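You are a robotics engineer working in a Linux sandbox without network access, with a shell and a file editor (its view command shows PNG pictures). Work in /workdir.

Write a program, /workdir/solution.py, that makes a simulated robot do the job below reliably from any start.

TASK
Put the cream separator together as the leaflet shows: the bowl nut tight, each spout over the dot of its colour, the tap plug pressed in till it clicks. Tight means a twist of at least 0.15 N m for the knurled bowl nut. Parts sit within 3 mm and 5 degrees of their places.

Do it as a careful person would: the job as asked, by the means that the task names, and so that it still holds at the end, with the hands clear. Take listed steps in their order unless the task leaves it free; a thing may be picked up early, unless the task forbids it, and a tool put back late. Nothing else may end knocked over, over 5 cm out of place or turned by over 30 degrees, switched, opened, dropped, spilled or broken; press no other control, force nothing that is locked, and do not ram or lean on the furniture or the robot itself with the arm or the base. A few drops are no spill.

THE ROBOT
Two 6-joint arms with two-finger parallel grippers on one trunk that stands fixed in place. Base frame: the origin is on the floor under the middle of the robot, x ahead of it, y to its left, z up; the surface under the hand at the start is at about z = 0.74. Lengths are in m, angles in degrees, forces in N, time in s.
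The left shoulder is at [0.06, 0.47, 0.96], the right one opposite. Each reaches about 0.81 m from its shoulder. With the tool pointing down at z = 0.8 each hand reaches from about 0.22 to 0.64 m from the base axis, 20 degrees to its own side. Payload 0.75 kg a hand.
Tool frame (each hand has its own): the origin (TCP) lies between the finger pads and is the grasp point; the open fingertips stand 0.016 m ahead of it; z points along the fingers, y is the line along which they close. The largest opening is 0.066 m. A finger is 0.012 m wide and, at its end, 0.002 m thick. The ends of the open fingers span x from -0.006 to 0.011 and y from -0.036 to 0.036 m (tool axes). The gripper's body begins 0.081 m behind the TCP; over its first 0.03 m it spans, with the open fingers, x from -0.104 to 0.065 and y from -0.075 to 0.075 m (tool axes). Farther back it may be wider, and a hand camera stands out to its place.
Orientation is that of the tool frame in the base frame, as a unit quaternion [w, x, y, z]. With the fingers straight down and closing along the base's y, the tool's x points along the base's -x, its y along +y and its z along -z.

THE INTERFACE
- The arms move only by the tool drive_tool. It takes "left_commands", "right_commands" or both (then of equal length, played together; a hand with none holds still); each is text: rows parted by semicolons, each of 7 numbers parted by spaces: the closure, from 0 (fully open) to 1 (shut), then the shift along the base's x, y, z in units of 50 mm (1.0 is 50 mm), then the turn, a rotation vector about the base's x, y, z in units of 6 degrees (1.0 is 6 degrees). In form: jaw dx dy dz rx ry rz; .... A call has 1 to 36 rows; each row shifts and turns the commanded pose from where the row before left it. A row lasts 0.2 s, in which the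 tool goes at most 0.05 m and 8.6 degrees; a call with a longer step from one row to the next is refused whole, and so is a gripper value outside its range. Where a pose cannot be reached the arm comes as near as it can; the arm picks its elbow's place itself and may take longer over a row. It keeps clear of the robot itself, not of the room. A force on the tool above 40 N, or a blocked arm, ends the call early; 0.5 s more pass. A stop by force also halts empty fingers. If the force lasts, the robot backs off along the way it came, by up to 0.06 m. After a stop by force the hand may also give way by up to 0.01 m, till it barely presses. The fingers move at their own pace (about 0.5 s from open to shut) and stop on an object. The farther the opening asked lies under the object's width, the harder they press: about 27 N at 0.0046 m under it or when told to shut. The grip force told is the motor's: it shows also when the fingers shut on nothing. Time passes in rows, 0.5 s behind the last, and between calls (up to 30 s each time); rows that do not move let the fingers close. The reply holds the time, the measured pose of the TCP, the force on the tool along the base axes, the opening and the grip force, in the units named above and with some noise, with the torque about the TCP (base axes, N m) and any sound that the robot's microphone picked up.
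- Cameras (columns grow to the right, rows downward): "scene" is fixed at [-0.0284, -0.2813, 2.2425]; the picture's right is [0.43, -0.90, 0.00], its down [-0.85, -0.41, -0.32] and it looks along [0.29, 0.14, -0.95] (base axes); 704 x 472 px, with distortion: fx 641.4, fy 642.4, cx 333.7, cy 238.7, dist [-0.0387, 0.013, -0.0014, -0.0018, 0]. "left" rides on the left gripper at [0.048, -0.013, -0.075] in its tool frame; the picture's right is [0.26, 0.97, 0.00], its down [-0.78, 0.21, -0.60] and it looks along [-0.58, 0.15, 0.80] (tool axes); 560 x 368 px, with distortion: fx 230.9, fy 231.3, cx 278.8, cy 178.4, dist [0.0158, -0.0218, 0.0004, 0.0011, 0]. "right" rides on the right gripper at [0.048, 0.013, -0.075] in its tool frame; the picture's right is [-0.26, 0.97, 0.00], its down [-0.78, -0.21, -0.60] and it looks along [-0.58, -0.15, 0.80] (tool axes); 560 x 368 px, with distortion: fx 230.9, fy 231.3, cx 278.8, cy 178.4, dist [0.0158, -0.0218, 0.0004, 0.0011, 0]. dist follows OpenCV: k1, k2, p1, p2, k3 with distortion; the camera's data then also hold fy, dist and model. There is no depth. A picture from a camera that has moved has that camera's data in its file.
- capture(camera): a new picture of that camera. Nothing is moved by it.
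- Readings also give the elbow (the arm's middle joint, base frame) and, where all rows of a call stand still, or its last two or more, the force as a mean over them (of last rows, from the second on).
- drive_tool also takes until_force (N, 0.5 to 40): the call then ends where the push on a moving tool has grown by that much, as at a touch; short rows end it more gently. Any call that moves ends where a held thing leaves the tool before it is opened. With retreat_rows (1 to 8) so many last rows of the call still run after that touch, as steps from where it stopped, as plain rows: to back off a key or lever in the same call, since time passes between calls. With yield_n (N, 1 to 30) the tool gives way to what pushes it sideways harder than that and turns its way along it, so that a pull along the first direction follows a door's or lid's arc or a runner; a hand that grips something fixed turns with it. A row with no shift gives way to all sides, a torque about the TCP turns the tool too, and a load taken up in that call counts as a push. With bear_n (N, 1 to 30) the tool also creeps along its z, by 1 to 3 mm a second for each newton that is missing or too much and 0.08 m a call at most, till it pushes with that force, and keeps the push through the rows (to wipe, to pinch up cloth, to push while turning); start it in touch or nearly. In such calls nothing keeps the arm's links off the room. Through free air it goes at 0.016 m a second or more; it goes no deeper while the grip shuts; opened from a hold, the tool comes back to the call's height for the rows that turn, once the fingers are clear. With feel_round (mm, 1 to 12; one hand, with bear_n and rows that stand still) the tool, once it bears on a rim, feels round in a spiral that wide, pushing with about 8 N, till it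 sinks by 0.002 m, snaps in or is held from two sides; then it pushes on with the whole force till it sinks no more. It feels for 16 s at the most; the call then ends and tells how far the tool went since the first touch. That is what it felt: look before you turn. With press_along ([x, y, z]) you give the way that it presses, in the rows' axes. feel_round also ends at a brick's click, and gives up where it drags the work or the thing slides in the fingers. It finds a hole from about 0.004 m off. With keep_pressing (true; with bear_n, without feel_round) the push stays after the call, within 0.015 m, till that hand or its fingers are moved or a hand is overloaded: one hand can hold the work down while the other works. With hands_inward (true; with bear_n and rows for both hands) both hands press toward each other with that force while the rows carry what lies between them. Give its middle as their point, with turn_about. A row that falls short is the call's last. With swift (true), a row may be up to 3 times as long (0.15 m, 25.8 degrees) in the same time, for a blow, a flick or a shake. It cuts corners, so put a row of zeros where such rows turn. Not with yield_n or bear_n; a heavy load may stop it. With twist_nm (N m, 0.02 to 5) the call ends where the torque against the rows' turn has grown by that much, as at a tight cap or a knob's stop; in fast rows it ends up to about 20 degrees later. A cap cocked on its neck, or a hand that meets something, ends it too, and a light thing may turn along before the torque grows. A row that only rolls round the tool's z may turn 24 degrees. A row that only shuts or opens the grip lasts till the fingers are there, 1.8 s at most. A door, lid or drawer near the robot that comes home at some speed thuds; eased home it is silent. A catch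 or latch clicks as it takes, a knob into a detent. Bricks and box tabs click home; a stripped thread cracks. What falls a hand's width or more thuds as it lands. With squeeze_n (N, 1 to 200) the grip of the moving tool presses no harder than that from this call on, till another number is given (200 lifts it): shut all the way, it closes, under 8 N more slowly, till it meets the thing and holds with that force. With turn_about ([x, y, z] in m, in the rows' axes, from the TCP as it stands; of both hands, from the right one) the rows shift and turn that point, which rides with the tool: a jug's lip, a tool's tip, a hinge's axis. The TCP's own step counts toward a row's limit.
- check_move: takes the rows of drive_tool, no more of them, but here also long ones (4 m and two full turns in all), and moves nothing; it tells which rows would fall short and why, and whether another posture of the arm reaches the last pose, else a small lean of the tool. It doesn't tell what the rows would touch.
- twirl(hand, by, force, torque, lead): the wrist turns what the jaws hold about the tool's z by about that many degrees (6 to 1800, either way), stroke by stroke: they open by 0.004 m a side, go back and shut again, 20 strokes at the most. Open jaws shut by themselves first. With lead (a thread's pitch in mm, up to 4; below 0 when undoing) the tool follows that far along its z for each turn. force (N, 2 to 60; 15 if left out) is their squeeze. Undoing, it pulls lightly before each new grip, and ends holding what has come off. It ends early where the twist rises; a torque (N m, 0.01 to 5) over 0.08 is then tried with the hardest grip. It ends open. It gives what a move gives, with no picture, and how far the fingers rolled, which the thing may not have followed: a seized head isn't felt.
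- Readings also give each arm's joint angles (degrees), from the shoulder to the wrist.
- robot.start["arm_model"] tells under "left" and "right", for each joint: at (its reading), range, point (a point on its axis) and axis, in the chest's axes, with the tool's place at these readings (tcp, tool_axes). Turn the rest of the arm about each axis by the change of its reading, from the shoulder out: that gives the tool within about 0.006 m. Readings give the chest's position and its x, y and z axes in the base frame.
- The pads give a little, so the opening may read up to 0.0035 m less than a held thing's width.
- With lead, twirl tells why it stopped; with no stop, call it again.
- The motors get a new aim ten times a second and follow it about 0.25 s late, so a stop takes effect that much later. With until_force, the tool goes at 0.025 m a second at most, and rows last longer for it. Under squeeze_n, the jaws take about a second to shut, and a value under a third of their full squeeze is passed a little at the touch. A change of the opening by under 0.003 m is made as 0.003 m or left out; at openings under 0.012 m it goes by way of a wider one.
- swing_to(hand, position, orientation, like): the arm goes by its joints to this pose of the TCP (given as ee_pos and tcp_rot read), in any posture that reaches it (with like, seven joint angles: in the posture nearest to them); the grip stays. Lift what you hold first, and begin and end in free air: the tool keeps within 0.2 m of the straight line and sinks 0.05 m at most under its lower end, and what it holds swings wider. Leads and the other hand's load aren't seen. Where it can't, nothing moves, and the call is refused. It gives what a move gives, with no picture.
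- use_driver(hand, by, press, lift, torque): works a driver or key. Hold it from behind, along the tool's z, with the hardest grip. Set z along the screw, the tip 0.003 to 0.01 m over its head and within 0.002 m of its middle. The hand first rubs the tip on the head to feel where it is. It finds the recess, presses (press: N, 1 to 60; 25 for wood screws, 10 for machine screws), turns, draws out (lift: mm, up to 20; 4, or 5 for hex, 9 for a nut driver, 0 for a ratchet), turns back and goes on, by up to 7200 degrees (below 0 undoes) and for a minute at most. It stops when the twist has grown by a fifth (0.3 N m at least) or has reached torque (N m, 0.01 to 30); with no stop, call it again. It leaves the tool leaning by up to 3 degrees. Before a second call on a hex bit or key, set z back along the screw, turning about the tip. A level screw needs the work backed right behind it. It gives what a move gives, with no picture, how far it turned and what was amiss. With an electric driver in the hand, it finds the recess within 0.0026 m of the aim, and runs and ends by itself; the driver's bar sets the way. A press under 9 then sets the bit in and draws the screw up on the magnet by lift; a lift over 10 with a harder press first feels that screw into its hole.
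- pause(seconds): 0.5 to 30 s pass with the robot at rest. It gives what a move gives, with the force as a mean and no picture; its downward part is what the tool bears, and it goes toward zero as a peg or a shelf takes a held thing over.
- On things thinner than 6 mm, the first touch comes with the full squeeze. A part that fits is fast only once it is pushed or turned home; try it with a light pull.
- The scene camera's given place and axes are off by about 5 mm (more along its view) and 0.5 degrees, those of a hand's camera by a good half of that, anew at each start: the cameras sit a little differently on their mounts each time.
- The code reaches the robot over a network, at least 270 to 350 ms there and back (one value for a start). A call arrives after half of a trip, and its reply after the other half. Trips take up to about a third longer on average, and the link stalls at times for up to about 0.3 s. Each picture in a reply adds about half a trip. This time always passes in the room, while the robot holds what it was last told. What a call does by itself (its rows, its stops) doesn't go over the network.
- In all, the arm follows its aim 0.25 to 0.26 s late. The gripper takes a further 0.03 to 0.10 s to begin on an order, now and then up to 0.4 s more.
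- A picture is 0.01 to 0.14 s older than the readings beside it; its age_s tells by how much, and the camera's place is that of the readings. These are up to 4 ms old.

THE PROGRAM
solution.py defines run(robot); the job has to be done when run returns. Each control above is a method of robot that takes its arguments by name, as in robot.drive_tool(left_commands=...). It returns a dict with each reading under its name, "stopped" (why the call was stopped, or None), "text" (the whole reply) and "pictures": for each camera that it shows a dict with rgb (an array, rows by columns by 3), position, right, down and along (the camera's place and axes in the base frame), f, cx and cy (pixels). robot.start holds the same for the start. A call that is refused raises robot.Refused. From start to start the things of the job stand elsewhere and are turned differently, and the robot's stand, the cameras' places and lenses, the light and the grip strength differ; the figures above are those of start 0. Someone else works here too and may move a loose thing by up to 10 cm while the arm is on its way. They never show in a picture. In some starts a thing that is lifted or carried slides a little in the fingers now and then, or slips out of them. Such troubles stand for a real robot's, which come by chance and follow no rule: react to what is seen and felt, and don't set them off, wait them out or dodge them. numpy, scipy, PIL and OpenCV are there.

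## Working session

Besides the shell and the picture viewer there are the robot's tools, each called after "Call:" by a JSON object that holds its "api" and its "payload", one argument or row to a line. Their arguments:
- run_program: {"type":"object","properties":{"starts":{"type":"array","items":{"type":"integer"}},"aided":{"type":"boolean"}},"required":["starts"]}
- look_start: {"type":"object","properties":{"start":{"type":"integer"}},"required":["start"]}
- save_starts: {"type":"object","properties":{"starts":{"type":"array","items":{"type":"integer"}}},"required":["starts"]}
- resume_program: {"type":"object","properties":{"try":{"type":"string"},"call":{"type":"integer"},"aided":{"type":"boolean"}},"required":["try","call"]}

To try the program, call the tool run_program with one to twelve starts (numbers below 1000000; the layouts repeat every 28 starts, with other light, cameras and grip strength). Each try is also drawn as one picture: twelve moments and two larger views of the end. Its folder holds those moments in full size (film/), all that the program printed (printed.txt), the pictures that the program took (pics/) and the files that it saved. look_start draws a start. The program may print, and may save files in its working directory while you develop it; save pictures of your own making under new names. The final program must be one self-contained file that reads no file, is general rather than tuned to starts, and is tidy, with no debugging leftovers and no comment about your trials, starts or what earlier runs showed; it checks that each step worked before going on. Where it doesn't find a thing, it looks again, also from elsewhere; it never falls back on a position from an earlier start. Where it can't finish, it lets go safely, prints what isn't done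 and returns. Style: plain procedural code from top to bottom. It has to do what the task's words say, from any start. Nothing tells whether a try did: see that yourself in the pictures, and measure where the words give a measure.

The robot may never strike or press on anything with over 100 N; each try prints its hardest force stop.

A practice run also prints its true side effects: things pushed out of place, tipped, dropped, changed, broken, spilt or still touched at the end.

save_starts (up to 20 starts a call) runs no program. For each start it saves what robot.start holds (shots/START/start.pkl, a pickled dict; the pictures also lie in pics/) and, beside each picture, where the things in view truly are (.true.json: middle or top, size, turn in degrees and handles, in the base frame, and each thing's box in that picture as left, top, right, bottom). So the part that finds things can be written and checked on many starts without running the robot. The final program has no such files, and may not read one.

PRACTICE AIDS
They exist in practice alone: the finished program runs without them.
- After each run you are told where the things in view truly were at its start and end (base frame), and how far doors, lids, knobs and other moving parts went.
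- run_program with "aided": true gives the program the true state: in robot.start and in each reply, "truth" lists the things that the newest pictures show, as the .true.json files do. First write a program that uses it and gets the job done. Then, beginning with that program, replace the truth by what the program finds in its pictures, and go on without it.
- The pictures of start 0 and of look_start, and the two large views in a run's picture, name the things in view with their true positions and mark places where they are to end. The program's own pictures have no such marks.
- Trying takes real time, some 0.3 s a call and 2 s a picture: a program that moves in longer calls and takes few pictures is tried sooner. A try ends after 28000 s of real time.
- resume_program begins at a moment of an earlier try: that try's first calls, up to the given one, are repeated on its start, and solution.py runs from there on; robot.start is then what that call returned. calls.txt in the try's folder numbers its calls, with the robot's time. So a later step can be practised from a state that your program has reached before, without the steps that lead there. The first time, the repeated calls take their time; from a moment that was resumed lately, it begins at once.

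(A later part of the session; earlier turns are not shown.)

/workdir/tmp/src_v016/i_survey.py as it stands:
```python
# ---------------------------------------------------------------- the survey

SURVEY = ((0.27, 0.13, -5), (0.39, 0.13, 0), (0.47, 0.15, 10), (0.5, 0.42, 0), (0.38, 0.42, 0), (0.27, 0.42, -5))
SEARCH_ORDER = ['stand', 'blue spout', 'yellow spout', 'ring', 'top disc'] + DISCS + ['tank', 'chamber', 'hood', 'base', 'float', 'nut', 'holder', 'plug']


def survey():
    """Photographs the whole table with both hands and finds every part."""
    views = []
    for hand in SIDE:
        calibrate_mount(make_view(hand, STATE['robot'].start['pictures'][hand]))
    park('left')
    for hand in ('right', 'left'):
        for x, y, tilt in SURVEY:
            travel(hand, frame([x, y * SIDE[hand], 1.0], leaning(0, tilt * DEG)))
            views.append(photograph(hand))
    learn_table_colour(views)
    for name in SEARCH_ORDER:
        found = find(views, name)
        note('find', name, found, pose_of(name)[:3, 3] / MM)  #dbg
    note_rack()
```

```bash
cd /workdir && cat src/f_find.py src/i_survey.py
```

```text
# ---------------------------------------------------------------- finding things

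RACK_LEVEL = {'ring': 18 * MM, 'disc': 19 * MM, 'top disc': 19 * MM}
TINT = {'stand': 'red', 'ring': 'red', 'blue spout': 'blue', 'yellow spout': 'yellow', 'top disc': 'yellow', 'nut': 'yellow',
        'disc': 'metal', 'base': 'metal', 'hood': 'metal', 'chamber': 'metal', 'tank': 'metal', 'float': 'white',
        'plug': 'white', 'holder': 'wood'}
DISCS = ['disc %d' % number for number in range(1, 7)]


def table_grid(pitch, height=0.0):
    x, y = np.meshgrid(np.arange(0.17, 0.82, pitch), np.arange(-0.76, 0.76, pitch), indexing='ij')
    return np.stack([x, y, np.full_like(x, TABLE + height)], -1)


def to_pixels(view, points):
    return project(view, carry(invert(camera_pose(view)), points))


def hues(rgb):
    rgb = rgb.astype(np.float32) + 8
    return np.stack([np.log(rgb[..., 1] / rgb[..., 0]), np.log(rgb[..., 2] / rgb[..., 0]), np.log(rgb.max(-1))], -1)


def learn_table_colour(views):
    """Colours are judged against the table's, which undoes each camera's cast and the light's."""
    for hand, arm in ARMS.items():
        samples = []
        for view in views:
            if view['hand'] == hand:
                at = to_pixels(view, table_grid(0.01)[6:-14, 15:-15].reshape(-1, 3))
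                samples.append(pixel_values(view['rgb'], at[pixel_values(view['clear'], at) > 0]))
        arm['table colour'] = np.median(hues(np.concatenate(samples)), 0)


def tint_map(view, tint):
    if tint not in view:
        green, blue, bright = np.moveaxis(hues(cv2.GaussianBlur(view['rgb'], (0, 0), 0.7)) - ARMS[view['hand']]['table colour'], -1, 0)
        view[tint] = (view['clear'] * {
            'red': (green < -0.45) & (bright > -1.2),
            'blue': (green > 0.4) & (blue > 1.2),
            'yellow': (green > -0.3) & (blue < -0.25) & (bright > -0.5),
            'metal': (green > 0.05) & (blue > 0.2) & (blue < 1.0) & (bright > -0.9),
            'white': (green > 0.12) & (blue > 0.35) & (blue < 1.1) & (bright > -0.15),
            'wood': (np.abs(green) < 0.25) & (blue > -0.35) & (blue < 0.35),
            'black': bright < -0.6}[tint]).astype(np.float32)
    return view[tint]


def tint_share(view, name, T):
    kind = THINGS[name]['kind']
    points = surface_points(kind, T)
    points = points[uncovered(view, name, points)]
    return pixel_values(tint_map(view, TINT[kind]), project(view, points)).mean() if len(points) else 0.0


def track(view, name, least=0.45, limit=60):
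    """Fits a thing in a picture and takes the fit into the filter if it is a good one."""
    fit = fit_pose(view, name, limit=limit)
    good = fit is not None and (fit['shown'] > 0.25 or fit['count'] > 60) and fit['quality'] > least and fit['surprise'] < 30
    record('fit', name, fit and {k: v for k, v in fit.items()}, good)  #dbg
    if good:
        absorb(view, name, fit)
    return fit if good else None


def track_neighbours(view, limit=0.35, skip=()):
    """Sharpens the arm's calibration on the things round about that are known well."""
    camera = camera_pose(view)[:3, 3]
    distances = {name: np.linalg.norm(pose_of(name, view)[:3, 3] - camera) for name, thing in THINGS.items()
                 if not thing['lost'] and thing['parent'] is None and name not in skip}
    for name in sorted(distances, key=distances.get):
        if distances[name] < limit:
            track(view, name, 0.55)


def upright_candidates(view, kind, level):
    """Places on the table where a thing of this kind may stand, with their scores, best first."""
    room, tint = invert(camera_pose(view)), tint_map(view, TINT[kind])
    outline = SHAPES[kind][0]['outline']
    middle = outline[:, 1].max() / 2
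    tiles = table_grid(0.05, level).reshape(-1, 3)
    near = cv2.blur(tint, (41, 41))
    inside = carry(room, tiles + middle * UP)
    tiles = tiles[(pixel_values(near, project(view, inside)) > 0.01) & (np.linalg.norm(inside, axis=1) < 0.5) & (inside[:, 2] > 0.05)]
    offsets = np.stack(np.meshgrid(*[np.arange(-25, 26, 1.0) * MM] * 2, [0]), -1).reshape(-1, 3)
    found = []
    for tile in tiles:
        T = room @ frame(tile)
        points, tangents = visible_edges(view, kind, T, max(3.0, outline[:, 0].max() / (7 * MM)), 1)
        at, normals = edge_pixels(view, T, points, tangents)
        skin = project(view, surface_points(kind, T))
        centres = project(view, carry(T, offsets + middle * UP))
        shifts = np.rint(centres - centres[len(centres) // 2]).astype(int)
        reach = min(np.abs(shifts).max(), 50)
        share = sum_over_shifts([tint] * len(skin), skin, reach) / len(skin)
        if share.max() > 0.25:
            scores = cv2.dilate(match_scores(view, at, normals, reach), np.ones((2, 2))) * np.minimum(share / 0.4, 1)
            scores = pixel_values(scores, shifts + reach)
            found.append((scores.max(), frame(tile + offsets[scores.argmax()])))
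    return sorted(found, key=lambda candidate: -candidate[0])


def ground(points):
    """The height of what a thing would lie on at these places: the table or the stand's plate."""
    x, y, _ = np.moveaxis(carry(invert(pose_of('stand')), points), -1, 0) / MM
    return TABLE + PLATE[2][1] * MM * ((x > PLATE[0][0]) & (x < PLATE[0][1]) & (np.abs(y) < PLATE[1][1]))


def lying_plug(centre, yaw):
    """The plug's pose as it lies on its collar and head, with the head toward the yaw."""
    collar, head = ground(centre + np.outer([-25 * MM, 25 * MM], about_z(yaw)[:, 0])) + [7.6 * MM, 11.7 * MM]
    R = about_z(yaw) @ about_y(np.pi / 2 - (head - collar) / (50 * MM))
    return frame(np.r_[centre[:2], (collar + head) / 2] - 41 * MM * R[:, 2], R)


def plug_candidates(view):
    """Places and turns at which a white stick with a black end lies on the table or the plate."""
    grid = table_grid(2 * MM)
    grid[..., 2] = cv2.blur(ground(grid), (21, 21)) + 9 * MM
    inside = carry(invert(camera_pose(view)), grid)
    at = np.where(np.linalg.norm(inside, axis=-1, keepdims=True) < 0.5, project(view, inside), -9).astype(np.float32)
    white, black = (cv2.remap(tint_map(view, tint), at[..., 0], at[..., 1], cv2.INTER_LINEAR) for tint in ('white', 'black'))
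    x, y = np.mgrid[-24:25, -24:25] * 2.0
    yaws, scores = np.arange(0, 360, 10) * DEG, []
    for yaw in yaws:
        along, across = x * np.cos(yaw) + y * np.sin(yaw), np.abs(y * np.cos(yaw) - x * np.sin(yaw))
        length = (along > -39) & (along < 20)
        shaft, head = length & (across < 3), (np.abs(along - 33) < 6) & (across < 8)
        beside = length & (across > 9) & (across < 14)
        stick = cv2.filter2D(white, -1, shaft / shaft.sum() - 2 * beside / beside.sum() - head / head.sum())
        scores.append(0.4 * stick * (0.5 + 0.5 * cv2.filter2D(black, -1, head / head.sum())))
    best = np.max(scores, 0)
    peaks = np.argwhere((best == cv2.dilate(best, np.ones((9, 9)))) & (best > 0.05))
    return [(best[row, column], lying_plug(grid[row, column], yaws[np.argmax([score[row, column] for score in scores])])) for row, column in peaks]


def pipe_yaw(view, name, T, limit):
    """How far a spout's pipe has swung from the pose T, by where its colour shows round the cup, and how surely."""
    yaws, seen = np.arange(-limit, limit, 2) * DEG, invert(camera_pose(view)) @ T
    axis = carry(SHAPES[name][1]['place'], np.outer(np.arange(62, 114, 4) * MM, UP))
    points = np.concatenate([axis @ about_z(yaw).T for yaw in yaws])
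    free = uncovered(view, name, carry(seen, points)) & ~hidden(points, invert(seen)[:3, 3], SHAPES[name][0]['outline'] * 1.06)
    coloured = pixel_values(tint_map(view, TINT[name]), project(view, carry(seen, points))) * free
    shares = coloured.reshape(len(yaws), -1).sum(1) / (free.reshape(len(yaws), -1).sum(1) + 3)
    shares = np.convolve(shares, [0.1, 0.25, 0.3, 0.25, 0.1], 'same')
    return yaws[shares.argmax()], shares.max()


def footprint(name):
    """Where a thing's middle is, and how far round that nothing else can stand."""
    kind = THINGS[name]['kind']
    if kind == 'plug':
        return carry(pose_of(name), 41 * MM * UP), 8 * MM
    return pose_of(name)[:3, 3], SHAPES[kind][0]['outline'][:, 0].max()


def crowded(name):
    centre, radius = footprint(name)
    others = [footprint(other) for other, thing in THINGS.items() if other != name and not thing['lost'] and thing['parent'] is None]
    return any(np.linalg.norm((centre - middle)[:2]) < 0.8 * (radius + size) for middle, size in others)


def loose_spread(kind, sideways, disturbed=False):
    """How far a thing may be from where it is supposed to stand."""
    if kind == 'plug':
        return spread_of(sideways, 2.5, 5, 8)
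    yaw = 2 if kind == 'stand' else 3 if kind in DOTS else 0
    return spread_of(sideways, 4, 4, yaw) if disturbed else spread_of(sideways, 0.5 if kind in RACK_LEVEL else 0.2, 0.3, yaw)


def likeness(view, name, limit):
    """How well a picture shows a thing near where it is believed to be, with the fit; None if it would not show."""
    let_wander(view['hand'], view['q'])
    fit = fit_pose(view, name, limit=limit)
    if fit is None or fit['shown'] < 0.45:
        return None
    return fit['quality'] * min(tint_share(view, name, fit['T']) / 0.35, 1) * (fit['surprise'] < 30), fit


def witnesses(views, name):
    """The pictures that were taken near a thing, the nearest first."""
    distances = [np.linalg.norm(camera_pose(view)[:3, 3] - pose_of(name)[:3, 3]) for view in views]
    return [views[index] for index in np.argsort(distances) if distances[index] < 0.48]


def try_candidate(views, name, T, view, disturbed):
    """How well the pictures agree that a thing stands at this pose, and the pose made better."""
    kind = THINGS[name]['kind']
    believe(name, T, loose_spread(kind, 30, disturbed))
    if crowded(name):
        return None
    if name in DOTS:
        yaw, sureness = pipe_yaw(view, name, T, 184)
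        believe(name, T @ frame(R=about_z(yaw)), loose_spread(kind, 30, disturbed))
        if sureness < 0.45:
            return None
    merit, fit = likeness(view, name, 5) or (0, None)
    if merit < 0.4:
        return 0, T
    T, merits = camera_pose(view) @ fit['T'], [merit]
    believe(name, T, loose_spread(kind, 2, disturbed))
    for other in witnesses([other for other in views if other is not view], name):
        if len(merits) < 4:
            merits += (likeness(other, name, 60) or ())[:1]
    merits = sorted(merits)[-3:]
    return (sum(merits) + 0.2) / (len(merits) + 0.5), T


def find(views, name, least, disturbed=False):
    """Searches the pictures for a thing that is not known yet or no longer where it was."""
    thing, candidates = THINGS[name], []
    kind, last = thing['kind'], pose_of(name)
    for view, level in itertools.product(views, {RACK_LEVEL.get(kind, 0.0)} | ({0.0} if disturbed else set())):
        if (kind, level) not in view:
            view[kind, level] = plug_candidates(view) if kind == 'plug' else upright_candidates(view, kind, level)
        candidates += [(score, T, view) for score, T in view[kind, level] if score > 0.07]
    tried = []
    for _, T, view in sorted(candidates, key=lambda candidate: -candidate[0]):
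        repeats = [merit for merit, other, _ in tried if np.linalg.norm(other[:3, 3] - T[:3, 3]) < 0.015]
        result = None if len(repeats) > 1 or any(repeats) else try_candidate(views, name, T, view, disturbed)
        if result:
            tried.append((*result, view))
            if result[0] > 0.7 or len(tried) == 14:
                break
    merit, T, view = max(tried, key=lambda trial: trial[0], default=(0, None, None))
    record('find', name, [(round(t[0], 2), t[1][:2, 3].round(3)) for t in tried])  #dbg
    believe(name, T if merit > least else last, loose_spread(kind, 30, disturbed))
    thing['lost'] = merit <= least
    if merit > least:
        for other in [view] + witnesses([other for other in views if other is not view], name):
            let_wander(other['hand'], other['q'])
            track(other, name, 0.5, 5 if other is view else 60)
    return merit > least


# ---------------------------------------------------------------- looking round

SURVEY = ((0.27, 0.13, -5), (0.39, 0.13, 0), (0.47, 0.15, 10), (0.5, 0.42, 0), (0.38, 0.42, 0), (0.27, 0.42, -5))
SEARCH_ORDER = ['stand', 'blue spout', 'yellow spout', 'ring', 'top disc', 'tank', 'chamber'] + DISCS + ['hood', 'base', 'float', 'nut', 'holder', 'plug']


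def coverage(view, spots):
    """Which places of a grid over the table lie well within a view."""
    points = carry(invert(camera_pose(view)), spots.reshape(-1, 3))
    shown = np.linalg.norm(points, axis=1) < 0.42
    shown[shown] = uncovered(view, None, points[shown])
    return cv2.blur(shown.reshape(spots.shape[:2]).astype(np.float32), (3, 3)) ** 3


def search(name, views=()):
    """Looks for a thing from one place after another, each time where most shows of what is still unseen."""
    spots, views = table_grid(0.03, 0.01), list(views)
    chances = np.exp(-(np.linalg.norm(spots - pose_of(name)[:3, 3], axis=-1) / 0.13) ** 2) + 0.02
    for view in views:
        chances *= 1 - 0.8 * coverage(view, spots)
    lookouts = []
    for hand, x, y, azimuth in itertools.product(SIDE, (0.27, 0.38, 0.49, 0.58), (-0.05, 0.1, 0.25, 0.42), (-70, -10, 50)):
        for z in (1.0, 1.12):
            T = frame([x, y * SIDE[hand], z], leaning(azimuth * SIDE[hand] * DEG, 5 * DEG))
            q = readings_for(hand, T)
            if posture_cost(q) < 5 and arm_room(hand, [q])[0] > 0.03:
                lookouts.append((hand, T, coverage(blank_view(hand, q), spots)))
                break
    for _ in range(10):
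        hand, T, shown = lookouts.pop(int(np.argmax([(chances * lookout[2]).sum() for lookout in lookouts])))
        make_way(hand, [T])
        ARMS[hand]['jaw'] = 0.0
        travel(hand, T)
        views.append(photograph(hand))
        track_neighbours(views[-1], 0.3)
        note('search', name, hand, T[:3, 3] / MM)  #dbg
        if find(views, name, 0.52, True):
            note('found', name, pose_of(name)[:3, 3] / MM)  #dbg
            return True
        chances *= 1 - 0.8 * shown
    return False


def find_all(views):
    """Finds first what is plain to see and then, where that leaves room, the rest."""
    for name in SEARCH_ORDER:
        believe(name, frame([0.43, 0, TABLE]), np.zeros(6), kind='disc' if name in DISCS else name)
        THINGS[name]['lost'] = True
    demand(find(views, 'stand', 0.45) or search('stand', views), 'the stand is nowhere to be seen')
    for least, name in itertools.product((0.6, 0.5), SEARCH_ORDER):
        if not known(name):
            find(views, name, least)
            note('find', name, least, known(name), pose_of(name)[:3, 3] / MM)  #dbg


def survey():
    """Photographs the whole table with both hands and finds every part."""
    views = []
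    for hand in SIDE:
        calibrate_mount(make_view(hand, STATE['robot'].start['pictures'][hand]))
    for hand in ('right', 'left'):
        park(other_hand(hand))
        for x, y, tilt in SURVEY:
            travel(hand, frame([x, y * SIDE[hand], 1.0], leaning(0, tilt * DEG)))
            views.append(photograph(hand))
    learn_table_colour(views)
    find_all(views)
    for name in SEARCH_ORDER:
        if not known(name) and name != 'holder':
            demand(search(name, views), 'the %s is nowhere to be seen' % name)
    note_rack()
```

```bash
cd /workdir && cat src/g_room.py src/h_plan.py
```

```text
# ---------------------------------------------------------------- keeping clear

FIELD = 60

# Balls that fill a finger (x, distance from the pad, z, radius) and the rest of the hand (x, y, z, radius), in mm.
FINGER_BALLS = np.array([[1, 1, 14, 1.5], [7, 1.5, 15, 1.5], [-3, 3, 3, 3.5], [8, 4, 3, 4.5], [-9, 7, -12, 6.5], [9, 9, -12, 8.5],
                         [-15, 10, -27, 9], [13, 14, -27, 12], [-21, 15, -43, 14], [17, 18, -43, 16], [-10, 18, -60, 19], [10, 18, -60, 19]]) * MM
HAND_BALLS = np.array([[x, y, -79, 21] for x in (-10, 10) for y in range(-60, 61, 24)] + [[36, 0, -84, 16], [54, -13, -79, 16], [54, 13, -79, 16],
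                      [-78, 0, -114, 38], [-42, 0, -118, 26], [0, 0, -115, 38], [0, 0, -155, 38], [0, 0, -200, 45]]) * MM
FOREARM_BALLS = np.array([[0, 0, -behind, 46] for behind in range(0, 281, 40)]) * MM


def furniture():
    """The robot's deck, the stand's fittings, the rack's pegs, the leaflet and the walls."""
    deck = [box(frame(), (-300, 190), (-620, 620), (0, 835))]
    if not known('stand'):
        return deck
    stand = pose_of('stand')
    return deck + STATE['rack'] + [box(stand, *ranges) for ranges in [PLATE] + FITTINGS] + [
        box(stand @ frame([0.21, 0, 0], about_y(12 * DEG)), (0, 100), (100, 580), (0, 330)),
        box(stand, (290, 430), (-560, -400), (0, 190)),
        box(stand, (440, 600), (-900, 900), (0, 900))]


def distance_field(outline):
    """Distances from a solid of revolution on a 1 mm grid of radius and height."""
    corners = np.rint(np.r_[[[-0.002, outline[0, 1]]], outline, [[-0.002, outline[-1, 1]]]] / MM + [0, FIELD]).astype(np.int32)
    outside = np.ones(corners.max(0)[::-1] + FIELD, np.uint8)
    cv2.fillPoly(outside, [corners], 0)
    return (cv2.distanceTransform(outside, cv2.DIST_L2, 5) - cv2.distanceTransform(1 - outside, cv2.DIST_L2, 5)) * MM


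FIELDS = {kind: [distance_field(solid['outline']) for solid in solids] for kind, solids in SHAPES.items()}


def gaps(poses, balls, skip=()):
    """For each pose of a set of balls, the least room between them and anything round about."""
    poses = np.asarray(poses)
    points = balls[:, :3] @ poses[:, :3, :3].transpose(0, 2, 1) + poses[:, None, :3, 3]
    low, high = points.min((0, 1)), points.max((0, 1))
    room = points[..., 2] - TABLE
    for back, half in furniture():
        beyond = np.abs(carry(back, points)) - half
        room = np.minimum(room, np.linalg.norm(np.maximum(beyond, 0), axis=-1) + np.minimum(beyond.max(-1), 0))
    for name, thing in THINGS.items():
        T = pose_of(name)
        far = np.linalg.norm(T[:3, 3] - np.clip(T[:3, 3], low, high)) > REACH[thing['kind']] + FIELD * MM
        if name in skip or thing['lost'] or thing['parent'] in ARMS or far:
            continue
        for solid, field in zip(SHAPES[thing['kind']], FIELDS[thing['kind']]):
            x, y, z = np.moveaxis(carry(invert(T @ solid['place']), points) / MM, -1, 0)
            rows = np.clip(z + FIELD + 0.5, 0, field.shape[0] - 1).astype(int)
            columns = np.minimum(np.hypot(x, y) + 0.5, field.shape[1] - 1).astype(int)
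            distance = field[rows, columns]
            room = np.minimum(room, np.where(distance < (FIELD - 3) * MM, distance, 1))
    return (room - balls[:, 3]).min(1)


def apart(poses, balls, other_poses, other_balls):
    """The least room between two sets of balls, for each pair of their poses."""
    mine = np.concatenate([carry(T, balls[:, :3]) for T in poses])
    room = [(cdist(mine, carry(T, other_balls[:, :3])) - other_balls[:, 3]).min(1) for T in other_poses]
    return (np.reshape(room, (len(other_poses), len(poses), -1)) - balls[:, 3]).min(2).T


def forearm_pose(hand, q):
    """A frame at the wrist whose z runs along the forearm, away from the elbow."""
    return frame(linkage(hand, q)[2][3], about_z(q[0]) @ about_y(q[1] + q[2]))


def arm_parts(hand, joints):
    return ([tool_pose(hand, q) for q in joints], moving_balls(hand)), ([forearm_pose(hand, q) for q in joints], FOREARM_BALLS)


def arm_room(hand, joints):
    """The least room round the hand, its load and the forearm at each posture."""
    return np.min([gaps(*part) for part in arm_parts(hand, joints)], axis=0)


def arms_apart(hand, joints, other_joints):
    """The least room between one arm at each posture and the other at any of its postures."""
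    pairs = itertools.product(arm_parts(hand, joints), arm_parts(other_hand(hand), other_joints))
    return np.min([apart(*mine, *theirs) for mine, theirs in pairs], axis=(0, 2))


def other_hand(hand):
    return 'left' if hand == 'right' else 'right'


def hand_balls(width):
    fingers = FINGER_BALLS + [0, width / 2, 0, 0]
    return np.r_[fingers, fingers * [1, -1, 1, 1], HAND_BALLS]


def thing_balls(kind, T):
    """Points all over a thing's surface."""
    angles, rings = np.arange(12) * np.pi / 6, []
    for solid in SHAPES[kind]:
        outline = np.r_[solid['outline'][:1] * [0.1, 1], solid['outline']]
        for a, b in zip(outline, outline[1:]):
            for r, z in np.linspace(a, b, int(np.hypot(*(b - a)) / 0.02) + 2)[1:]:
                rings.append(carry(T @ solid['place'], np.c_[r * np.cos(angles), r * np.sin(angles), np.full(12, z)]))
    return np.pad(np.concatenate(rings), ((0, 0), (0, 1)))


def held_by(hand):
    return next((name for name, thing in THINGS.items() if thing['parent'] == hand), None)


def moving_balls(hand):
    """The hand with what it holds."""
    name, balls = held_by(hand), hand_balls(max(ARMS[hand]['width'], OPENING * (1 - ARMS[hand]['jaw'])))
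    return balls if name is None else np.r_[balls, thing_balls(THINGS[name]['kind'], THINGS[name]['T'])]


def note_rack():
    """The board, pegs and bars that the discs and the ring lie on stay obstacles when those are gone."""
    names = [name for name in DISCS + ['top disc', 'ring'] if not THINGS[name]['lost']]
    places = np.array([pose_of(name)[:3, 3] * [1, 1, 0] + TABLE * UP for name in names])
    steps = (places[:, None] - places)[..., :2].reshape(-1, 2) @ [1, 1j]
    yaw = np.angle((steps[np.abs(np.abs(steps) - 0.09) < 0.015] ** 4).sum()) / 4
    STATE['rack'] = []
    for name, place in zip(names, places):
        place = frame(place, about_z(yaw))
        uprights = [((-20, -14), (-38, 38), (0, 18)), ((14, 20), (-38, 38), (0, 18))] if name == 'ring' else [((-8, 8), (-8, 8), (0, 46))]
        STATE['rack'] += [box(place, *ranges) for ranges in uprights + [((-46, 46), (-46, 46), (0, 8))]]


# ---------------------------------------------------------------- going places

def within_limits(q):
    return q is not None and (q > JOINT_LOW).all() and (q < JOINT_HIGH).all()


def eased(count):
    """Parts of a way for so many rows, with a soft start and a softer end."""
    speeds = np.minimum(np.minimum(np.arange(1, count + 1) / 2, np.arange(count, 0, -1) / 3), 1)
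    return np.cumsum(speeds) / speeds.sum()


def line(hand, T, pace=0.012, start=None):
    """Joint readings along the straight way to a pose, as far as it can be reached."""
    start = tool_pose(hand) if start is None else start
    step = difference(T, start)
    length = max(np.linalg.norm(step[:3]), 0.2 * np.linalg.norm(step[3:]))
    path = []
    for part in eased(int(length / pace) + (3 if length > pace else 1)):
        q = readings_for(hand, nudged(start, part * step))
        if q is None or q[2] < JOINT_LOW[2] - 6 * DEG or np.abs(q - (path or [ARMS[hand]['q']])[-1]).max() > 40 * DEG:
            break
        path.append(q)
    return path


def glide(hand, T, pace=0.012, **options):
    path = line(hand, T, pace)
    demand(path, 'the arm cannot reach there')
    reply = follow(hand, path, **options)
    demand(not reply['stopped'], reply['stopped'])


def settle(hand, T, point, sideways, upward):
    """Corrects the hand till a point of it is that near its place, and returns what is still amiss."""
    for attempt in range(7):
        amiss = carry(T, point) - carry(tool_pose(hand), point)
        level = abs(amiss[2]) < upward * (1 + attempt / 6)
        if attempt == 6 or level and np.linalg.norm(amiss[:2]) < sideways * (1 + attempt / 6):
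            return amiss
        glide(hand, shifted(T, -amiss[2] * UP) if level else T)


def travel(hand, T):
    """Goes to a pose by the joints, in an arch as high as the things on the way call for."""
    start, end = ARMS[hand]['q'], readings_for(hand, T)
    demand(end is not None, 'the arm cannot reach there')
    t = np.linspace(0, 1, 41)[:, None]
    best = None
    for lift in np.array([0, 5, 10, 16, 24, 34, 46, 60]) * DEG:
        path = start + (end - start) * t * t * (3 - 2 * t) - 3 * t * (1 - t) * [0, lift, 0, 0, 0, 0]
        poses = np.array([tool_pose(hand, q) for q in path])
        gone = np.r_[0, np.cumsum(np.linalg.norm(np.diff(poses[:, :3, 3], axis=0), axis=1))]
        room = np.minimum(arm_room(hand, path), arms_apart(hand, path, [ARMS[other_hand(hand)]['q']]))
        wanted = np.minimum(np.minimum(room[0] + 0.25 * gone, room[-1] + 0.25 * (gone[-1] - gone)) - 4 * MM, 25 * MM)
        if best is None or (wanted - room).max() < best[0] and path[:, 1].min() > JOINT_LOW[1]:
            best = (wanted - room).max(), path, gone, lift
        if best[0] <= 0:
            break
    short, path, gone, lift = best
    record('travel', hand, short, lift)  #dbg
    effort = np.r_[0, np.cumsum(np.maximum(np.diff(gone) / 0.03, np.abs(np.diff(path, axis=0)).max(1) / (5 * DEG)))] + 1e-6 * t[:, 0]
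    parts = eased(int(effort[-1]) + 3) * effort[-1]
    reply = follow(hand, list(np.array([np.interp(parts, effort, joint) for joint in path.T]).T))
    demand(not reply['stopped'], reply['stopped'])


def set_jaw(hand, width, **options):
    arm = ARMS[hand]
    arm['jaw'] = float(np.clip(1 - width / OPENING, 0, 1))
    return send(hand, [arm['aim']] * 2, **options)


def relax(hand):
    """Takes the motors' aims back to where the joints are, so that the hand no longer presses."""
    arm = ARMS[hand]
    arm['way'] = np.zeros(6)
    return send(hand, [arm['q'] + lead(hand, arm['q'], arm['way'])] * 2)


def press(hand, q, point, force, shift):
    """From the posture q, pushes down on a point with so many newtons and moves it sideways by a shift."""
    arm, J = ARMS[hand], jacobian(hand, q, point)
    torques = J[:3].T @ (-force * UP)
    bent = q + torques / STIFFNESS + np.linalg.solve(J, np.r_[shift, 0, 0, 0])
    way, arm['way'] = np.sign(torques) * (np.abs(torques) > 0.03 * force), np.zeros(6)
    full = bent + lead(hand, q, way)
    return send(hand, [(arm['aim'] + full) / 2, full, full, full, bent + lead(hand, q, arm['way'])])


def park(hand):
    home = frame([0.36, 0.45 * SIDE[hand], 1.03], leaning(0, 10 * DEG))
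    if np.linalg.norm(tool_pose(hand)[:3, 3] - home[:3, 3]) > 0.08:
        travel(hand, home)


def make_way(hand, poses):
    """Takes the other arm back if it stands near any of these poses."""
    joints = [q for q in (readings_for(hand, T) for T in poses) if q is not None]
    other = other_hand(hand)
    if joints and arms_apart(hand, joints, [ARMS[other]['q']]).min() < 0.05:
        park(other)


# ---------------------------------------------------------------- choosing grips

# Where a part is held (radius, height), how far along the pads, the opening to come with and the width held, in mm.
GRIPS = {'base': (0, 52, 4, 46, 15.6), 'ring': (32.4, 6.5, 11.5, 17, 5.3), 'disc': (0, 1.5, 10, 66, 59), 'top disc': (0, 1.5, 10, 66, 59),
         'hood': (0, 62, 10, 58, 32.4), 'nut': (0, 8, 11, 52, 28.4), 'blue spout': (48.9, 54, 11, 26, 6.2),
         'yellow spout': (48.9, 33, 6, 26, 6.2), 'chamber': (48.9, 37, 6, 26, 6.2), 'float': (0, 21, 10, 34, 13.8),
         'tank': (78.1, 69, 4, 24, 3.8), 'plug': (0, 73, 9, 44, 23.4), 'bowl': (0, 43, 12, 66, 57)}
PAD_X = 3.3 * MM
TURNS = [frame(R=about_z(angle)) for angle in np.arange(0, 360, 15) * DEG]


def grip_pose(kind, tilt, side):
    """The tool's pose in a part's frame."""
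    radius, height, along = np.array(GRIPS[kind][:3]) * MM
    R = leaning(0, tilt)
    return frame([0, side * radius, height] - R @ [PAD_X, 0, along], R)


def release_width(kind):
    return min(GRIPS[kind][4] * MM + (7.5 if kind == 'ring' else 22 if GRIPS[kind][0] else 14) * MM, OPENING)


def backed(T, distance):
    return shifted(T, -distance * T[:3, 2])


def posture_cost(q):
    if not within_limits(q):
        return np.inf
    stretch = (0.29 / np.sin((q[2] - ELBOW_BEND) / 2)) ** 2
    q = q / DEG
    return stretch + (max(35 - q[4], 0) / 20) ** 2 + (q[3] / 130) ** 4 + (q[5] / 150) ** 4 + (q[4] / 125) ** 8


def visit_costs(hand, skip, poses, rise, width):
    """How awkward it is to come to each pose along the fingers and to go up from it."""
    costs, stops, forearms = np.zeros(len(poses)), [], []
    for index, T in enumerate(poses):
        joints = []
        for stop in (T, backed(T, 0.05), shifted(T, rise * UP)):
            if costs[index] < np.inf:
                joints.append(readings_for(hand, stop))
                costs[index] = max(costs[index], posture_cost(joints[-1]))
        if costs[index] < np.inf:
            stops += [T, backed(T, 0.02), backed(T, 0.05), shifted(T, rise / 2 * UP), shifted(T, rise * UP)]
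            forearms.append(forearm_pose(hand, joints[0]))
    if stops:
        room = gaps(stops, hand_balls(width), skip).reshape(len(forearms), -1).min(1)
        room = np.minimum(room, gaps(forearms, FOREARM_BALLS, skip) - 10 * MM)
        costs[costs < np.inf] += np.where(room > -2 * MM, 2 * np.exp(-np.maximum(room, -0.01) / (4 * MM)), np.inf)
    return costs


def plan_move(name, goal, rise, hands=tuple(SIDE), start=None):
    """The best hand and grip to take a part from where it is to a goal, which it comes down on from so high."""
    kind = THINGS[name]['kind']
    start = pose_of(name) if start is None else start
    width = GRIPS[kind][3] * MM
    best = {'cost': np.inf}
    for hand in hands:
        for side in (1, -1) if GRIPS[kind][0] else (1,):
            for tilt in np.arange(-65, 66, 5):
                grip = grip_pose(kind, tilt * DEG, side)
                places = visit_costs(hand, [name], [goal @ way @ grip for way in TURNS], rise, release_width(kind))
                if places.min() >= best['cost']:
                    continue
                picks = visit_costs(hand, [name], [start @ way @ grip for way in TURNS], 0.05, width)
                pick, place = [(picks + places).argmin()] * 2 if kind.endswith('spout') else (picks.argmin(), places.argmin())
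                cost = picks[pick] + places[place] + (0 if kind == 'plug' else ((tilt - 25) / 35) ** 2)
                if cost < best['cost']:
                    best = {'cost': cost, 'hand': hand, 'pick': TURNS[pick] @ grip, 'place': TURNS[place] @ grip, 'tilt': tilt}
    record('plan', name, best)  #dbg
    return best if best['cost'] < np.inf else None
```

```bash
cd /workdir && cat src/j_skills.py src/k_nut.py src/m_job.py
```

```text
# ---------------------------------------------------------------- watching the machine

# What a part goes onto; how high over the table its foot is when it is home, when it clears the machine,
# when it begins to fit and when it is let go; and how far off centre it may then be. All in mm.
Seat = collections.namedtuple('Seat', 'onto home clear entry release slack')
SEATS = {'base': Seat('stand', 88, 126, 112, 89, 2.5), 'ring': Seat('base', 92.8, 187, 99, 98, 1.2),
         **{name: Seat('base', 98 + 4 * index, 187, 151, 110 + 4 * index, 3) for index, name in enumerate(DISCS)},
         'top disc': Seat('base', 122, 187, 141, 130, 3), 'hood': Seat('base', 97.8, 187, 128, 99, 2.5),
         'nut': Seat('base', 173, 189, 175, 172.5, 1.2), 'blue spout': Seat('stand', 89, 190, 97, 90.5, 2.5),
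         'yellow spout': Seat('blue spout', 139, 190, 147, 140.5, 2.5), 'chamber': Seat('yellow spout', 173, 194, 181, 174.5, 2.5),
         'float': Seat('chamber', 184, 230, 190, 186, 1.8), 'tank': Seat('chamber', 211, 234, 219, 212.5, 2.5),
         'plug': Seat('tank', 223, 305, 237, 229, 2.5)}


def seat_of(name, height=None):
    """A part's pose when it is home, or straight above that."""
    stand, seat = pose_of('stand'), SEATS[name]
    place = np.r_[pose_of(seat.onto)[:2, 3], stand[2, 3] + (seat.home if height is None else height) * MM]
    return frame(place, stand[:3, :3] @ about_z(np.arctan2(DOTS[name][1], DOTS[name][0]) if name in DOTS else 0))


def misfit(name):
    """How far a part is from home: sideways and upward in mm, tilted and turned in degrees."""
    T = invert(seat_of(name)) @ pose_of(name)
    turned = np.arctan2(T[1, 0], T[0, 0]) if name in DOTS else 0
    return np.array([np.hypot(*T[:2, 3]) / MM, T[2, 3] / MM, np.arccos(min(T[2, 2], 1)) / DEG, turned / DEG])


def tower():
    """The stand and those parts on it that may still show."""
    parts = [name for name in SEATS if name in THINGS and THINGS[name]['parent'] == 'stand' and not THINGS[name]['lost']]
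    cups = [name for name in parts if SEATS[name].onto not in ('stand', 'base') or name in DOTS]
    return ['stand'] + (cups if len(cups) > 1 else [name for name in parts if name == 'base' or name in parts[-2:]])


def shown_edges(view, name, T):
    """The edge points of a thing at the pose T that a view would show, in the thing's own frame."""
    seen = invert(camera_pose(view)) @ T
    points = visible_edges(view, THINGS[name]['kind'], seen, 8.0)[0]
    return points[uncovered(view, name, carry(seen, points))]


def view_merit(view, name):
    """How much a view shows of a part's seat, of the machine below it and of the spouts' pipes."""
    shown = {part: shown_edges(view, part, seat_of(name) if part == name else pose_of(part)) for part in tower() + [name]}
    pipes = [(np.hypot(*points[:, :2].T) > 0.08).sum() for part, points in shown.items() if part in DOTS]
    own = len(shown.pop(name))
    return np.log(own + 5) + 0.6 * np.log(sum(map(len, shown.values())) + 20) + 0.3 * np.log(np.add(pipes, 2)).sum()


def take_post(hand, name, busy):
    """Sends a hand where it sees a part's seat well and is clear of the other one at its poses of work."""
    other, middle = other_hand(hand), seat_of(name)[:3, 3] + 0.02 * UP
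    busy_joints = [readings_for(other, T) for T in busy]
    ahead = np.arctan2(*(middle - shoulder(hand))[1::-1])
    target = carry(camera_mount(hand), (0.17 + max(footprint(name)[1], footprint(SEATS[name].onto)[1])) * np.array([0, -0.24, 0.97]))
    posts = [tool_pose(hand)]
    for azimuth, tilt in itertools.product(np.array([0, -25, 25, -55, 55]) * DEG, np.array([42, 26, 10]) * DEG):
        R = leaning(ahead + azimuth, tilt)
        posts.append(frame(middle - R @ target, R))
    posted, ARMS[hand]['jaw'] = ARMS[hand]['jaw'] == 0, 0.0
    merits = np.full(len(posts), -np.inf)
    for index, T in list(enumerate(posts))[0 if posted else 1:]:
        q = readings_for(hand, T)
        if posture_cost(q) < np.inf and arm_room(hand, [q])[0] > 0.02 and arms_apart(hand, [q], busy_joints)[0] > 0.025:
            view = dict(blank_view(hand, q), other_hand=(busy[0], hand_balls(ARMS[other]['width'])))
            merits[index] = view_merit(view, name) - 0.15 * posture_cost(q) + 0.35 * (index == 0)
    demand(merits.max() > -np.inf, 'there is no place to watch from')
    note('post', hand, int(merits.argmax()), merits)  #dbg
    if merits.argmax():
        travel(hand, posts[merits.argmax()])


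def loosen(name, spread, pivot=None):
    """Allows for a thing having shifted by so much, and turned about a point, since it was last seen."""
    thing = THINGS[name]
    steps = np.eye(6) if pivot is None else step_twists(np.eye(3), pivot - thing['T'][:3, 3])
    STATE['P'][np.ix_(thing['slot'], thing['slot'])] += steps * np.square(spread) @ steps.T


def hunt(view, name, pivot, least=0.4):
    """Fits a thing that may have shifted and tipped about a point by more than a single fit would find."""
    thing, start = THINGS[name], THINGS[name]['T']
    loosen(name, np.r_[np.full(3, 3 * MM), np.full(3, 2.5 * DEG)], pivot)
    best = -np.inf, start
    for tip in [(0, 0)] + [(a * size, b * size) for size in (5, 11) for a, b in ((0, 1), (0, -1), (1, 0), (-1, 0))]:
        thing['T'] = frame(pivot, turn(np.r_[tip, 0] * DEG)) @ frame(-pivot) @ start
        fit = fit_pose(view, name)
        if fit is not None and fit['shown'] > 0.2:
            best = max(best, (fit['quality'] - 0.006 * np.hypot(*tip), thing['T']), key=lambda trial: trial[0])
    thing['T'] = best[1] if best[0] > least else start
    return track(view, name, least)


def watch(hand, name):
    """Measures a part against the machine in one picture of the watching hand."""
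    view = photograph(hand)
    before = misfit(name)  #dbg
    fits = [track(view, other) for other in tower() if other != name]
    fit = track(view, name, 0.4)
    note('watch', hand[0], name, fit and fit['quality'], [f and round(float(f['quality']), 2) for f in fits], before, misfit(name))  #dbg
    return fit


# ---------------------------------------------------------------- taking and setting down

def adopt(name, parent):
    believe(name, invert(pose_of(parent)) @ pose_of(name), np.zeros(6), parent)


def pad_of(name):
    return np.array([PAD_X, 0, GRIPS[THINGS[name]['kind']][2] * MM])


def holds(hand, name):
    held = GRIPS[THINGS[name]['kind']][4] * MM
    return 0.3 * held < ARMS[hand]['width'] < held + 3 * MM


def sight(hand, name):
    """Measures how the part lies in the hand, and what shows of the machine behind it."""
    thing, view = THINGS[name], photograph(hand)
    before = thing['T']  #dbg
    demand(holds(hand, name), 'it has slipped out')
    loosen(name, np.r_[np.full(3, 0.7 * MM), np.full(3, 1 * DEG)], pad_of(name))
    fit = fit_pose(view, name)
    if fit is not None and fit['quality'] > 0.9 * thing['clarity'] and fit['surprise'] < 20:
        fit = track(view, name, 0.35)
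    else:
        fit = hunt(view, name, pad_of(name), 0.35)
        note('hunted')  #dbg
    demand(fit, 'it does not show in the hand')
    thing['clarity'] = fit['quality']
    fits = [track(view, other) for other in tower()]
    note('sight', name, fit['quality'], 'moved', difference(thing['T'], before) / np.repeat([MM, DEG], 3), [f and round(float(f['quality']), 2) for f in fits], 'w', ARMS[hand]['width'] / MM)  #dbg


def look_at(hand, name):
    """Measures a part that is about to be gripped, or finds it gone."""
    view = photograph(hand)
    track_neighbours(view, 0.3, skip=[name])
    loosen(name, loose_spread(THINGS[name]['kind'], 2))
    before = pose_of(name)  #dbg
    fit = track(view, name)
    note('take look', name, fit and fit['quality'], difference(pose_of(name), before) / np.repeat([MM, DEG], 3))  #dbg
    THINGS[name]['lost'] = not fit
    demand(fit, 'it is no longer where it was')


def take(name, plan):
    """Looks at a part from near by, grips it and lifts it."""
    hand, thing, pad = plan['hand'], THINGS[name], pad_of(name)
    ARMS[hand]['jaw'] = 1 - GRIPS[thing['kind']][3] * MM / OPENING
    travel(hand, backed(pose_of(name) @ plan['pick'], 0.055))
    look_at(hand, name)
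    glide(hand, backed(pose_of(name) @ plan['pick'], 0.025))
    look_at(hand, name)
    T = pose_of(name) @ plan['pick']
    settle(hand, backed(T, 0.025), pad, 2.5 * MM, 4 * MM)
    glide(hand, T, 0.008)
    settle(hand, T, pad, 1.3 * MM, 1.3 * MM)
    amiss = carry(T, pad) - carry(tool_pose(hand), pad)  #dbg
    set_jaw(hand, 0)
    note('closed', amiss / MM, 'after', (carry(T, pad) - carry(tool_pose(hand), pad)) / MM, 'width', ARMS[hand]['width'] / MM, ARMS[hand]['squeeze'])  #dbg
    adopt(name, hand)
    demand(holds(hand, name), 'the grip missed it')
    thing['T'][1, 3] -= carry(thing['T'], carry(plan['pick'], pad))[1]
    thing['clarity'] = np.inf
    glide(hand, shifted(tool_pose(hand), plan['lift'] * UP), 0.01)


def tool_for(name, goal, plan):
    """The tool's pose that brings the held part to a goal."""
    in_hand = THINGS[name]['T']
    M = plan['place'][:3, :3] @ in_hand[:3, :3]
    yaw = 0 if name in DOTS else np.arctan2(M[1, 0] - M[0, 1], M[0, 0] + M[1, 1])
    return goal @ frame(R=about_z(yaw)) @ invert(in_hand)


def sink(hand, T):
    """Goes down slowly to a pose, making up for any sideways error first."""
    level = shifted(T, (tool_pose(hand)[2, 3] - T[2, 3]) * UP)
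    path = line(hand, level)[-1:] + line(hand, T, 0.004, level)
    reply = follow(hand, path, free=False)
    demand(not reply['stopped'], reply['stopped'])


def lower(name, plan):
    """Lowers the held part into its place. Where it meets an edge, it goes up and is aimed afresh."""
    hand, seat = plan['hand'], SEATS[name]
    over = lambda height: tool_for(name, seat_of(name, height), plan)
    first = max(seat.entry - 4, seat.release)
    heights = np.linspace(first, seat.release, int(np.ceil((first - seat.release) / 12)) + 1)
    for attempt in range(10):
        glide(hand, over(seat.entry + 4), 0.008)
        if attempt % 3 == 0:
            sight(hand, name)
        watch(other_hand(hand), name)
        for height in heights:
            sink(hand, over(height))
            note('down to', height - seat.home, difference(pose_of(name), seat_of(name))[:3] / MM, STATE['reply'][hand + '_contact_force'])  #dbg
            if misfit(name)[1] + seat.home > height + 2.5:
                break
        demand(holds(hand, name), 'it has slipped out')
        loosen(name, np.r_[np.full(3, 0.4 * MM), np.full(3, 0.7 * DEG)], pad_of(name))
        watch(other_hand(hand), name)
        off, above, tilt, turned = misfit(name)
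        if above + seat.home < seat.release + 3 and off < seat.slack and tilt < 3 and abs(turned) < 2 + attempt:
            return
    raise RuntimeError('it does not go in')


def let_go(hand, name, parent):
    kind = THINGS[name]['kind']
    adopt(name, parent)
    set_jaw(hand, release_width(kind))
    T = tool_pose(hand)
    glide(hand, shifted(T, 0.045 * UP) if GRIPS[kind][0] else backed(T, 0.05), 0.01)


def put(name, plan):
    """Brings the held part over the machine and lowers it into its place."""
    hand, seat = plan['hand'], SEATS[name]
    sight(hand, name)
    travel(hand, tool_for(name, seat_of(name, seat.clear + 6), plan))
    sight(hand, name)
    watch(other_hand(hand), name)
    if seat.clear - seat.entry > 25:
        glide(hand, tool_for(name, seat_of(name, seat.clear), plan))
    lower(name, plan)


def plan_fitting(name, start=None):
    seat = SEATS[name]
    plan = plan_move(name, seat_of(name, seat.release), (seat.clear - seat.release) * MM, start=start)
    return plan and dict(plan, lift=(seat.clear - seat.home) * MM if THINGS[name]['parent'] else 0.05)


def free_spots(name):
    """Empty places on the table, first those that both hands reach best."""
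    spots = table_grid(0.02).reshape(-1, 3)
    spots = spots[(np.abs(spots - pose_of('stand')[:3, 3] - [0.03, 0, 0]) < [0.19, 0.4, 1]).all(1)]
    radius = 0.055 if name == 'plug' else footprint(name)[1] + 0.02
    angles = np.arange(16) * np.pi / 8
    probes = np.concatenate([np.c_[r * np.cos(angles), r * np.sin(angles), np.full(16, z), np.zeros(16)]
                             for r in (0.1 * radius, 0.55 * radius, radius) for z in (0.006, 0.03, 0.06)])
    spots = spots[gaps([frame(spot) for spot in spots], probes, [name]) > 5.5 * MM]
    chosen = []
    for spot in sorted(spots, key=lambda spot: max(np.linalg.norm(spot - shoulder(hand)) for hand in SIDE)):
        if all(np.linalg.norm(spot - other) > 0.055 for other in chosen):
            chosen.append(spot)
    return chosen


def plan_relay(name, limit):
    """A move to a place on the table from which a part goes home more easily, if there is one."""
    best = None
    for spot in free_spots(name)[:8]:
        for yaw in np.arange(4) * np.pi / 2 if name == 'plug' or name in DOTS else [0]:
            goal = lying_plug(spot, yaw) if name == 'plug' else frame(spot, about_z(yaw))
            onward = plan_fitting(name, goal)
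            plan = onward and onward['cost'] < limit and plan_move(name, goal, 0.05)
            if plan and onward['cost'] + 0.5 * plan['cost'] < limit:
                best, limit = dict(plan, goal=goal, lift=0.05), onward['cost'] + 0.5 * plan['cost']
        if best and limit < 4:
            break
    return best


def relay(name, plan):
    """Moves a part to another place on the table."""
    hand, goal = plan['hand'], plan['goal']
    note('relay', name, hand, plan['tilt'], plan['cost'], goal[:3, 3] / MM)  #dbg
    park(other_hand(hand))
    take(name, plan)
    sight(hand, name)
    travel(hand, tool_for(name, shifted(goal, 0.04 * UP), plan))
    sight(hand, name)
    glide(hand, tool_for(name, shifted(goal, 8 * MM * UP), plan))
    sink(hand, tool_for(name, goal, plan))
    relax(hand)
    let_go(hand, name, None)
    believe(name, goal, loose_spread(name, 3))


# ---------------------------------------------------------------- checking and setting right

def inspect(name, hand):
    """Measures a part that has been let go on the machine, from both sides where there is any doubt."""
    thing = THINGS[name]
    believe(name, invert(pose_of('stand')) @ seat_of(name), spread_of(1.5, 1.5, 1.5, 4 if name in DOTS else 0), 'stand')
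    spouts = [spout for spout in DOTS if THINGS[spout]['parent'] == 'stand']
    for spout in spouts:
        loosen(spout, spread_of(0.4, 0, 0, 3))
    seen = False
    for side in (other_hand(hand), hand):
        take_post(side, name, [tool_pose(other_hand(side))])
        view = photograph(side)
        for spout in spouts:
            find_pipe(view, spout)
        fits = [track(view, other) for other in tower() if other != name]
        fit = track(view, name) or hunt(view, name, thing['T'][:3, 3])
        seen = seen or fit is not None
        note('inspect', side[0], name, fit and fit['quality'], [f and round(float(f['quality']), 2) for f in fits], misfit(name), [round(misfit(s)[3], 1) for s in spouts])  #dbg
        if seen and is_home(name) and not spouts:
            break
    thing['lost'] = not seen
    demand(seen, 'it does not show on the machine')


def find_pipe(view, name):
    """Takes a spout's turn afresh from its colour, where that shows it to have swung far."""
    T = pose_of(name)
    yaw, sureness = pipe_yaw([view], name, T)
    if sureness > 0.6 and abs(wrap(yaw)) > 9 * DEG:
        note('pipe swung', name, wrap(yaw) / DEG, sureness)  #dbg
        THINGS[name]['T'] = THINGS[name]['T'] @ frame(R=about_z(yaw))
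        loosen(name, spread_of(0, 0, 0, 3))


def is_home(name):
    off, above, tilt, _ = misfit(name)
    return off < 2.8 and abs(above) < 2 and tilt < 3


def turn_spout(name):
    """Takes a spout's pipe loosely between the fingers and leads it over its dot."""
    pipe = carry(SHAPES[name][1]['place'], 0.104 * UP)
    best = np.inf, None, None
    for hand, tilt in itertools.product(SIDE, np.arange(20, 81, 10) * DEG):
        R = leaning(np.pi, tilt)
        fork = frame(pipe - R @ [PAD_X, 0, 8 * MM], R)
        cost = visit_costs(hand, [name], [pose_of(name) @ fork, seat_of(name) @ fork], 0.005, 0.045).max()
        best = min(best, (cost, hand, fork), key=lambda choice: choice[0])
    _, hand, fork = best
    demand(hand, 'no hand reaches the pipe of the ' + name)
    axis, turned = seat_of(name), misfit(name)[3] * DEG
    T = axis @ frame(R=about_z(turned)) @ fork
    note('turn spout', name, hand, turned / DEG, best[0])  #dbg
    make_way(hand, [T, axis @ fork])
    ARMS[hand]['jaw'] = 1 - 0.045 / OPENING
    travel(hand, backed(T, 0.045))
    watch(hand, name)
    turned = misfit(name)[3] * DEG
    glide(hand, axis @ frame(R=about_z(turned)) @ fork, 0.008)
    set_jaw(hand, 0.02)
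    orbit(hand, axis, fork, turned, -np.sign(turned) * 1.6 * DEG, pace=2 * DEG)
    set_jaw(hand, 0.045)
    THINGS[name]['T'] = THINGS[name]['T'] @ frame(R=about_z(-turned))
    glide(hand, backed(tool_pose(hand), 0.045), 0.01)
    return hand


def orbit(hand, axis, grip, start, end, drop=0.0, pace=8 * DEG, **options):
    """Leads a grip round an upright axis from one angle to another."""
    parts = eased(int(abs(end - start) / pace) + 2)
    poses = [axis @ frame(-part * drop * UP, about_z(start + part * (end - start))) @ grip for part in parts]
    return follow(hand, [readings_for(hand, T) for T in poses], **options)


def press_plug(hand):
    """Presses the held plug straight down, harder by steps, till it clicks."""
    q, head = ARMS[hand]['q'], carry(pose_of('plug'), 0.074 * UP)
    shift = np.zeros(3)
    for force in range(4, 37, 4):
        if 'snap' in STATE['heard'] or 'click' in STATE['heard']:
            return
        reply = press(hand, q, head, force, shift)
        astray = (carry(pose_of('plug'), 0.074 * UP) - head) * [1, 1, 0]
        shift -= astray
        note('press', force, misfit('plug'), astray / MM, reply[hand + '_contact_force'], reply['stopped'], STATE['heard'])  #dbg
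    raise RuntimeError('it does not click')


# ---------------------------------------------------------------- the nut

PITCH = 1.5 * MM


def plan_strokes():
    """Grips for one hand to hold the bowl still and for the other to turn the nut far at a go."""
    best = {'merit': -np.inf}
    bowl, nut = pose_of('hood'), pose_of('hood') @ frame(69 * MM * UP)
    for hand in SIDE:
        holds = [way @ grip_pose('bowl', tilt * DEG, 1) for tilt in (-85, -75, -65, -55, 55, 65, 75) for way in TURNS]
        hold_costs = visit_costs(other_hand(hand), ['hood', 'nut'], [bowl @ hold for hold in holds], 0.01, OPENING)
        able = [index for index in hold_costs.argsort()[:30] if hold_costs[index] < np.inf]
        for tilt in np.arange(-50, 51, 10) if able else ():
            grips = [way @ grip_pose('nut', tilt * DEG, 1) for way in TURNS[::-1]]
            poses = [nut @ grip for grip in grips]
            room = apart(poses, hand_balls(release_width('nut')), [bowl @ holds[index] for index in able], hand_balls(OPENING))
            costs = np.where(room > 0, 2 * np.exp(-np.maximum(room, 0) / (5 * MM)), np.inf) + hold_costs[able]
            costs += visit_costs(hand, ['hood', 'nut'], poses, 0.01, release_width('nut'))[:, None]
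            worst = costs
            for steps in range(1, 11):
                worst = np.maximum(worst, np.roll(costs, -steps, 0))
                first, hold = np.unravel_index(worst.argmin(), worst.shape)
                merit = np.log(steps) - 0.3 * worst.min() - abs(tilt - 5) / 80
                if merit > best['merit']:
                    joints = np.array([readings_for(hand, poses[(first + step) % len(poses)]) for step in range(steps + 1)])
                    if np.abs(np.diff(joints, axis=0)).max() < 40 * DEG:
                        best = {'merit': merit, 'hand': hand, 'grip': grips[first], 'stroke': steps * 15 * DEG, 'hold': holds[able[hold]], 'tilt': tilt}
    return best if 'hand' in best else None


# ---------------------------------------------------------------- the job

def fit_part(name):
    """One try at bringing a part home from where it is."""
    if THINGS[name]['lost']:
        demand(search(name), 'it is nowhere to be seen')
    plan = plan_fitting(name)
    if THINGS[name]['parent'] is None and (plan is None or plan['cost'] > 5):
        detour = plan_relay(name, plan['cost'] if plan else np.inf)
        if detour:
            relay(name, detour)
            plan = plan_fitting(name)
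    demand(plan, 'no hand can bring it home')
    note('plan', name, plan['hand'], int(plan['tilt']), plan['cost'])  #dbg
    hand, seat = plan['hand'], SEATS[name]
    pick = pose_of(name) @ plan['pick']
    places = [seat_of(name, height) @ plan['place'] for height in (seat.release, seat.clear)]
    take_post(other_hand(hand), name, places + [pick, backed(pick, 0.055), tool_pose(hand)])
    take(name, plan)
    STATE['heard'] = ''
    put(name, plan)
    if name == 'plug':
        press_plug(hand)
        relax(hand)
    let_go(hand, name, 'stand')
    inspect(name, hand)
    demand(is_home(name), 'it does not sit right')
    for _ in range(5):
        astray = [spout for spout in DOTS if THINGS[spout]['parent'] == 'stand' and abs(misfit(spout)[3]) > 2.5]
        if not astray:
            break
        inspect(name, turn_spout(astray[0]))
    demand(not astray, 'a spout stays off its dot')


def recover(name):
    """Frees the hands after a try that went wrong."""
    for hand in SIDE:
        if THINGS[name]['parent'] == hand:
            adopt(name, None)
            THINGS[name]['lost'] = True
            set_jaw(hand, OPENING)
            glide(hand, shifted(tool_pose(hand), 0.05 * UP))
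```

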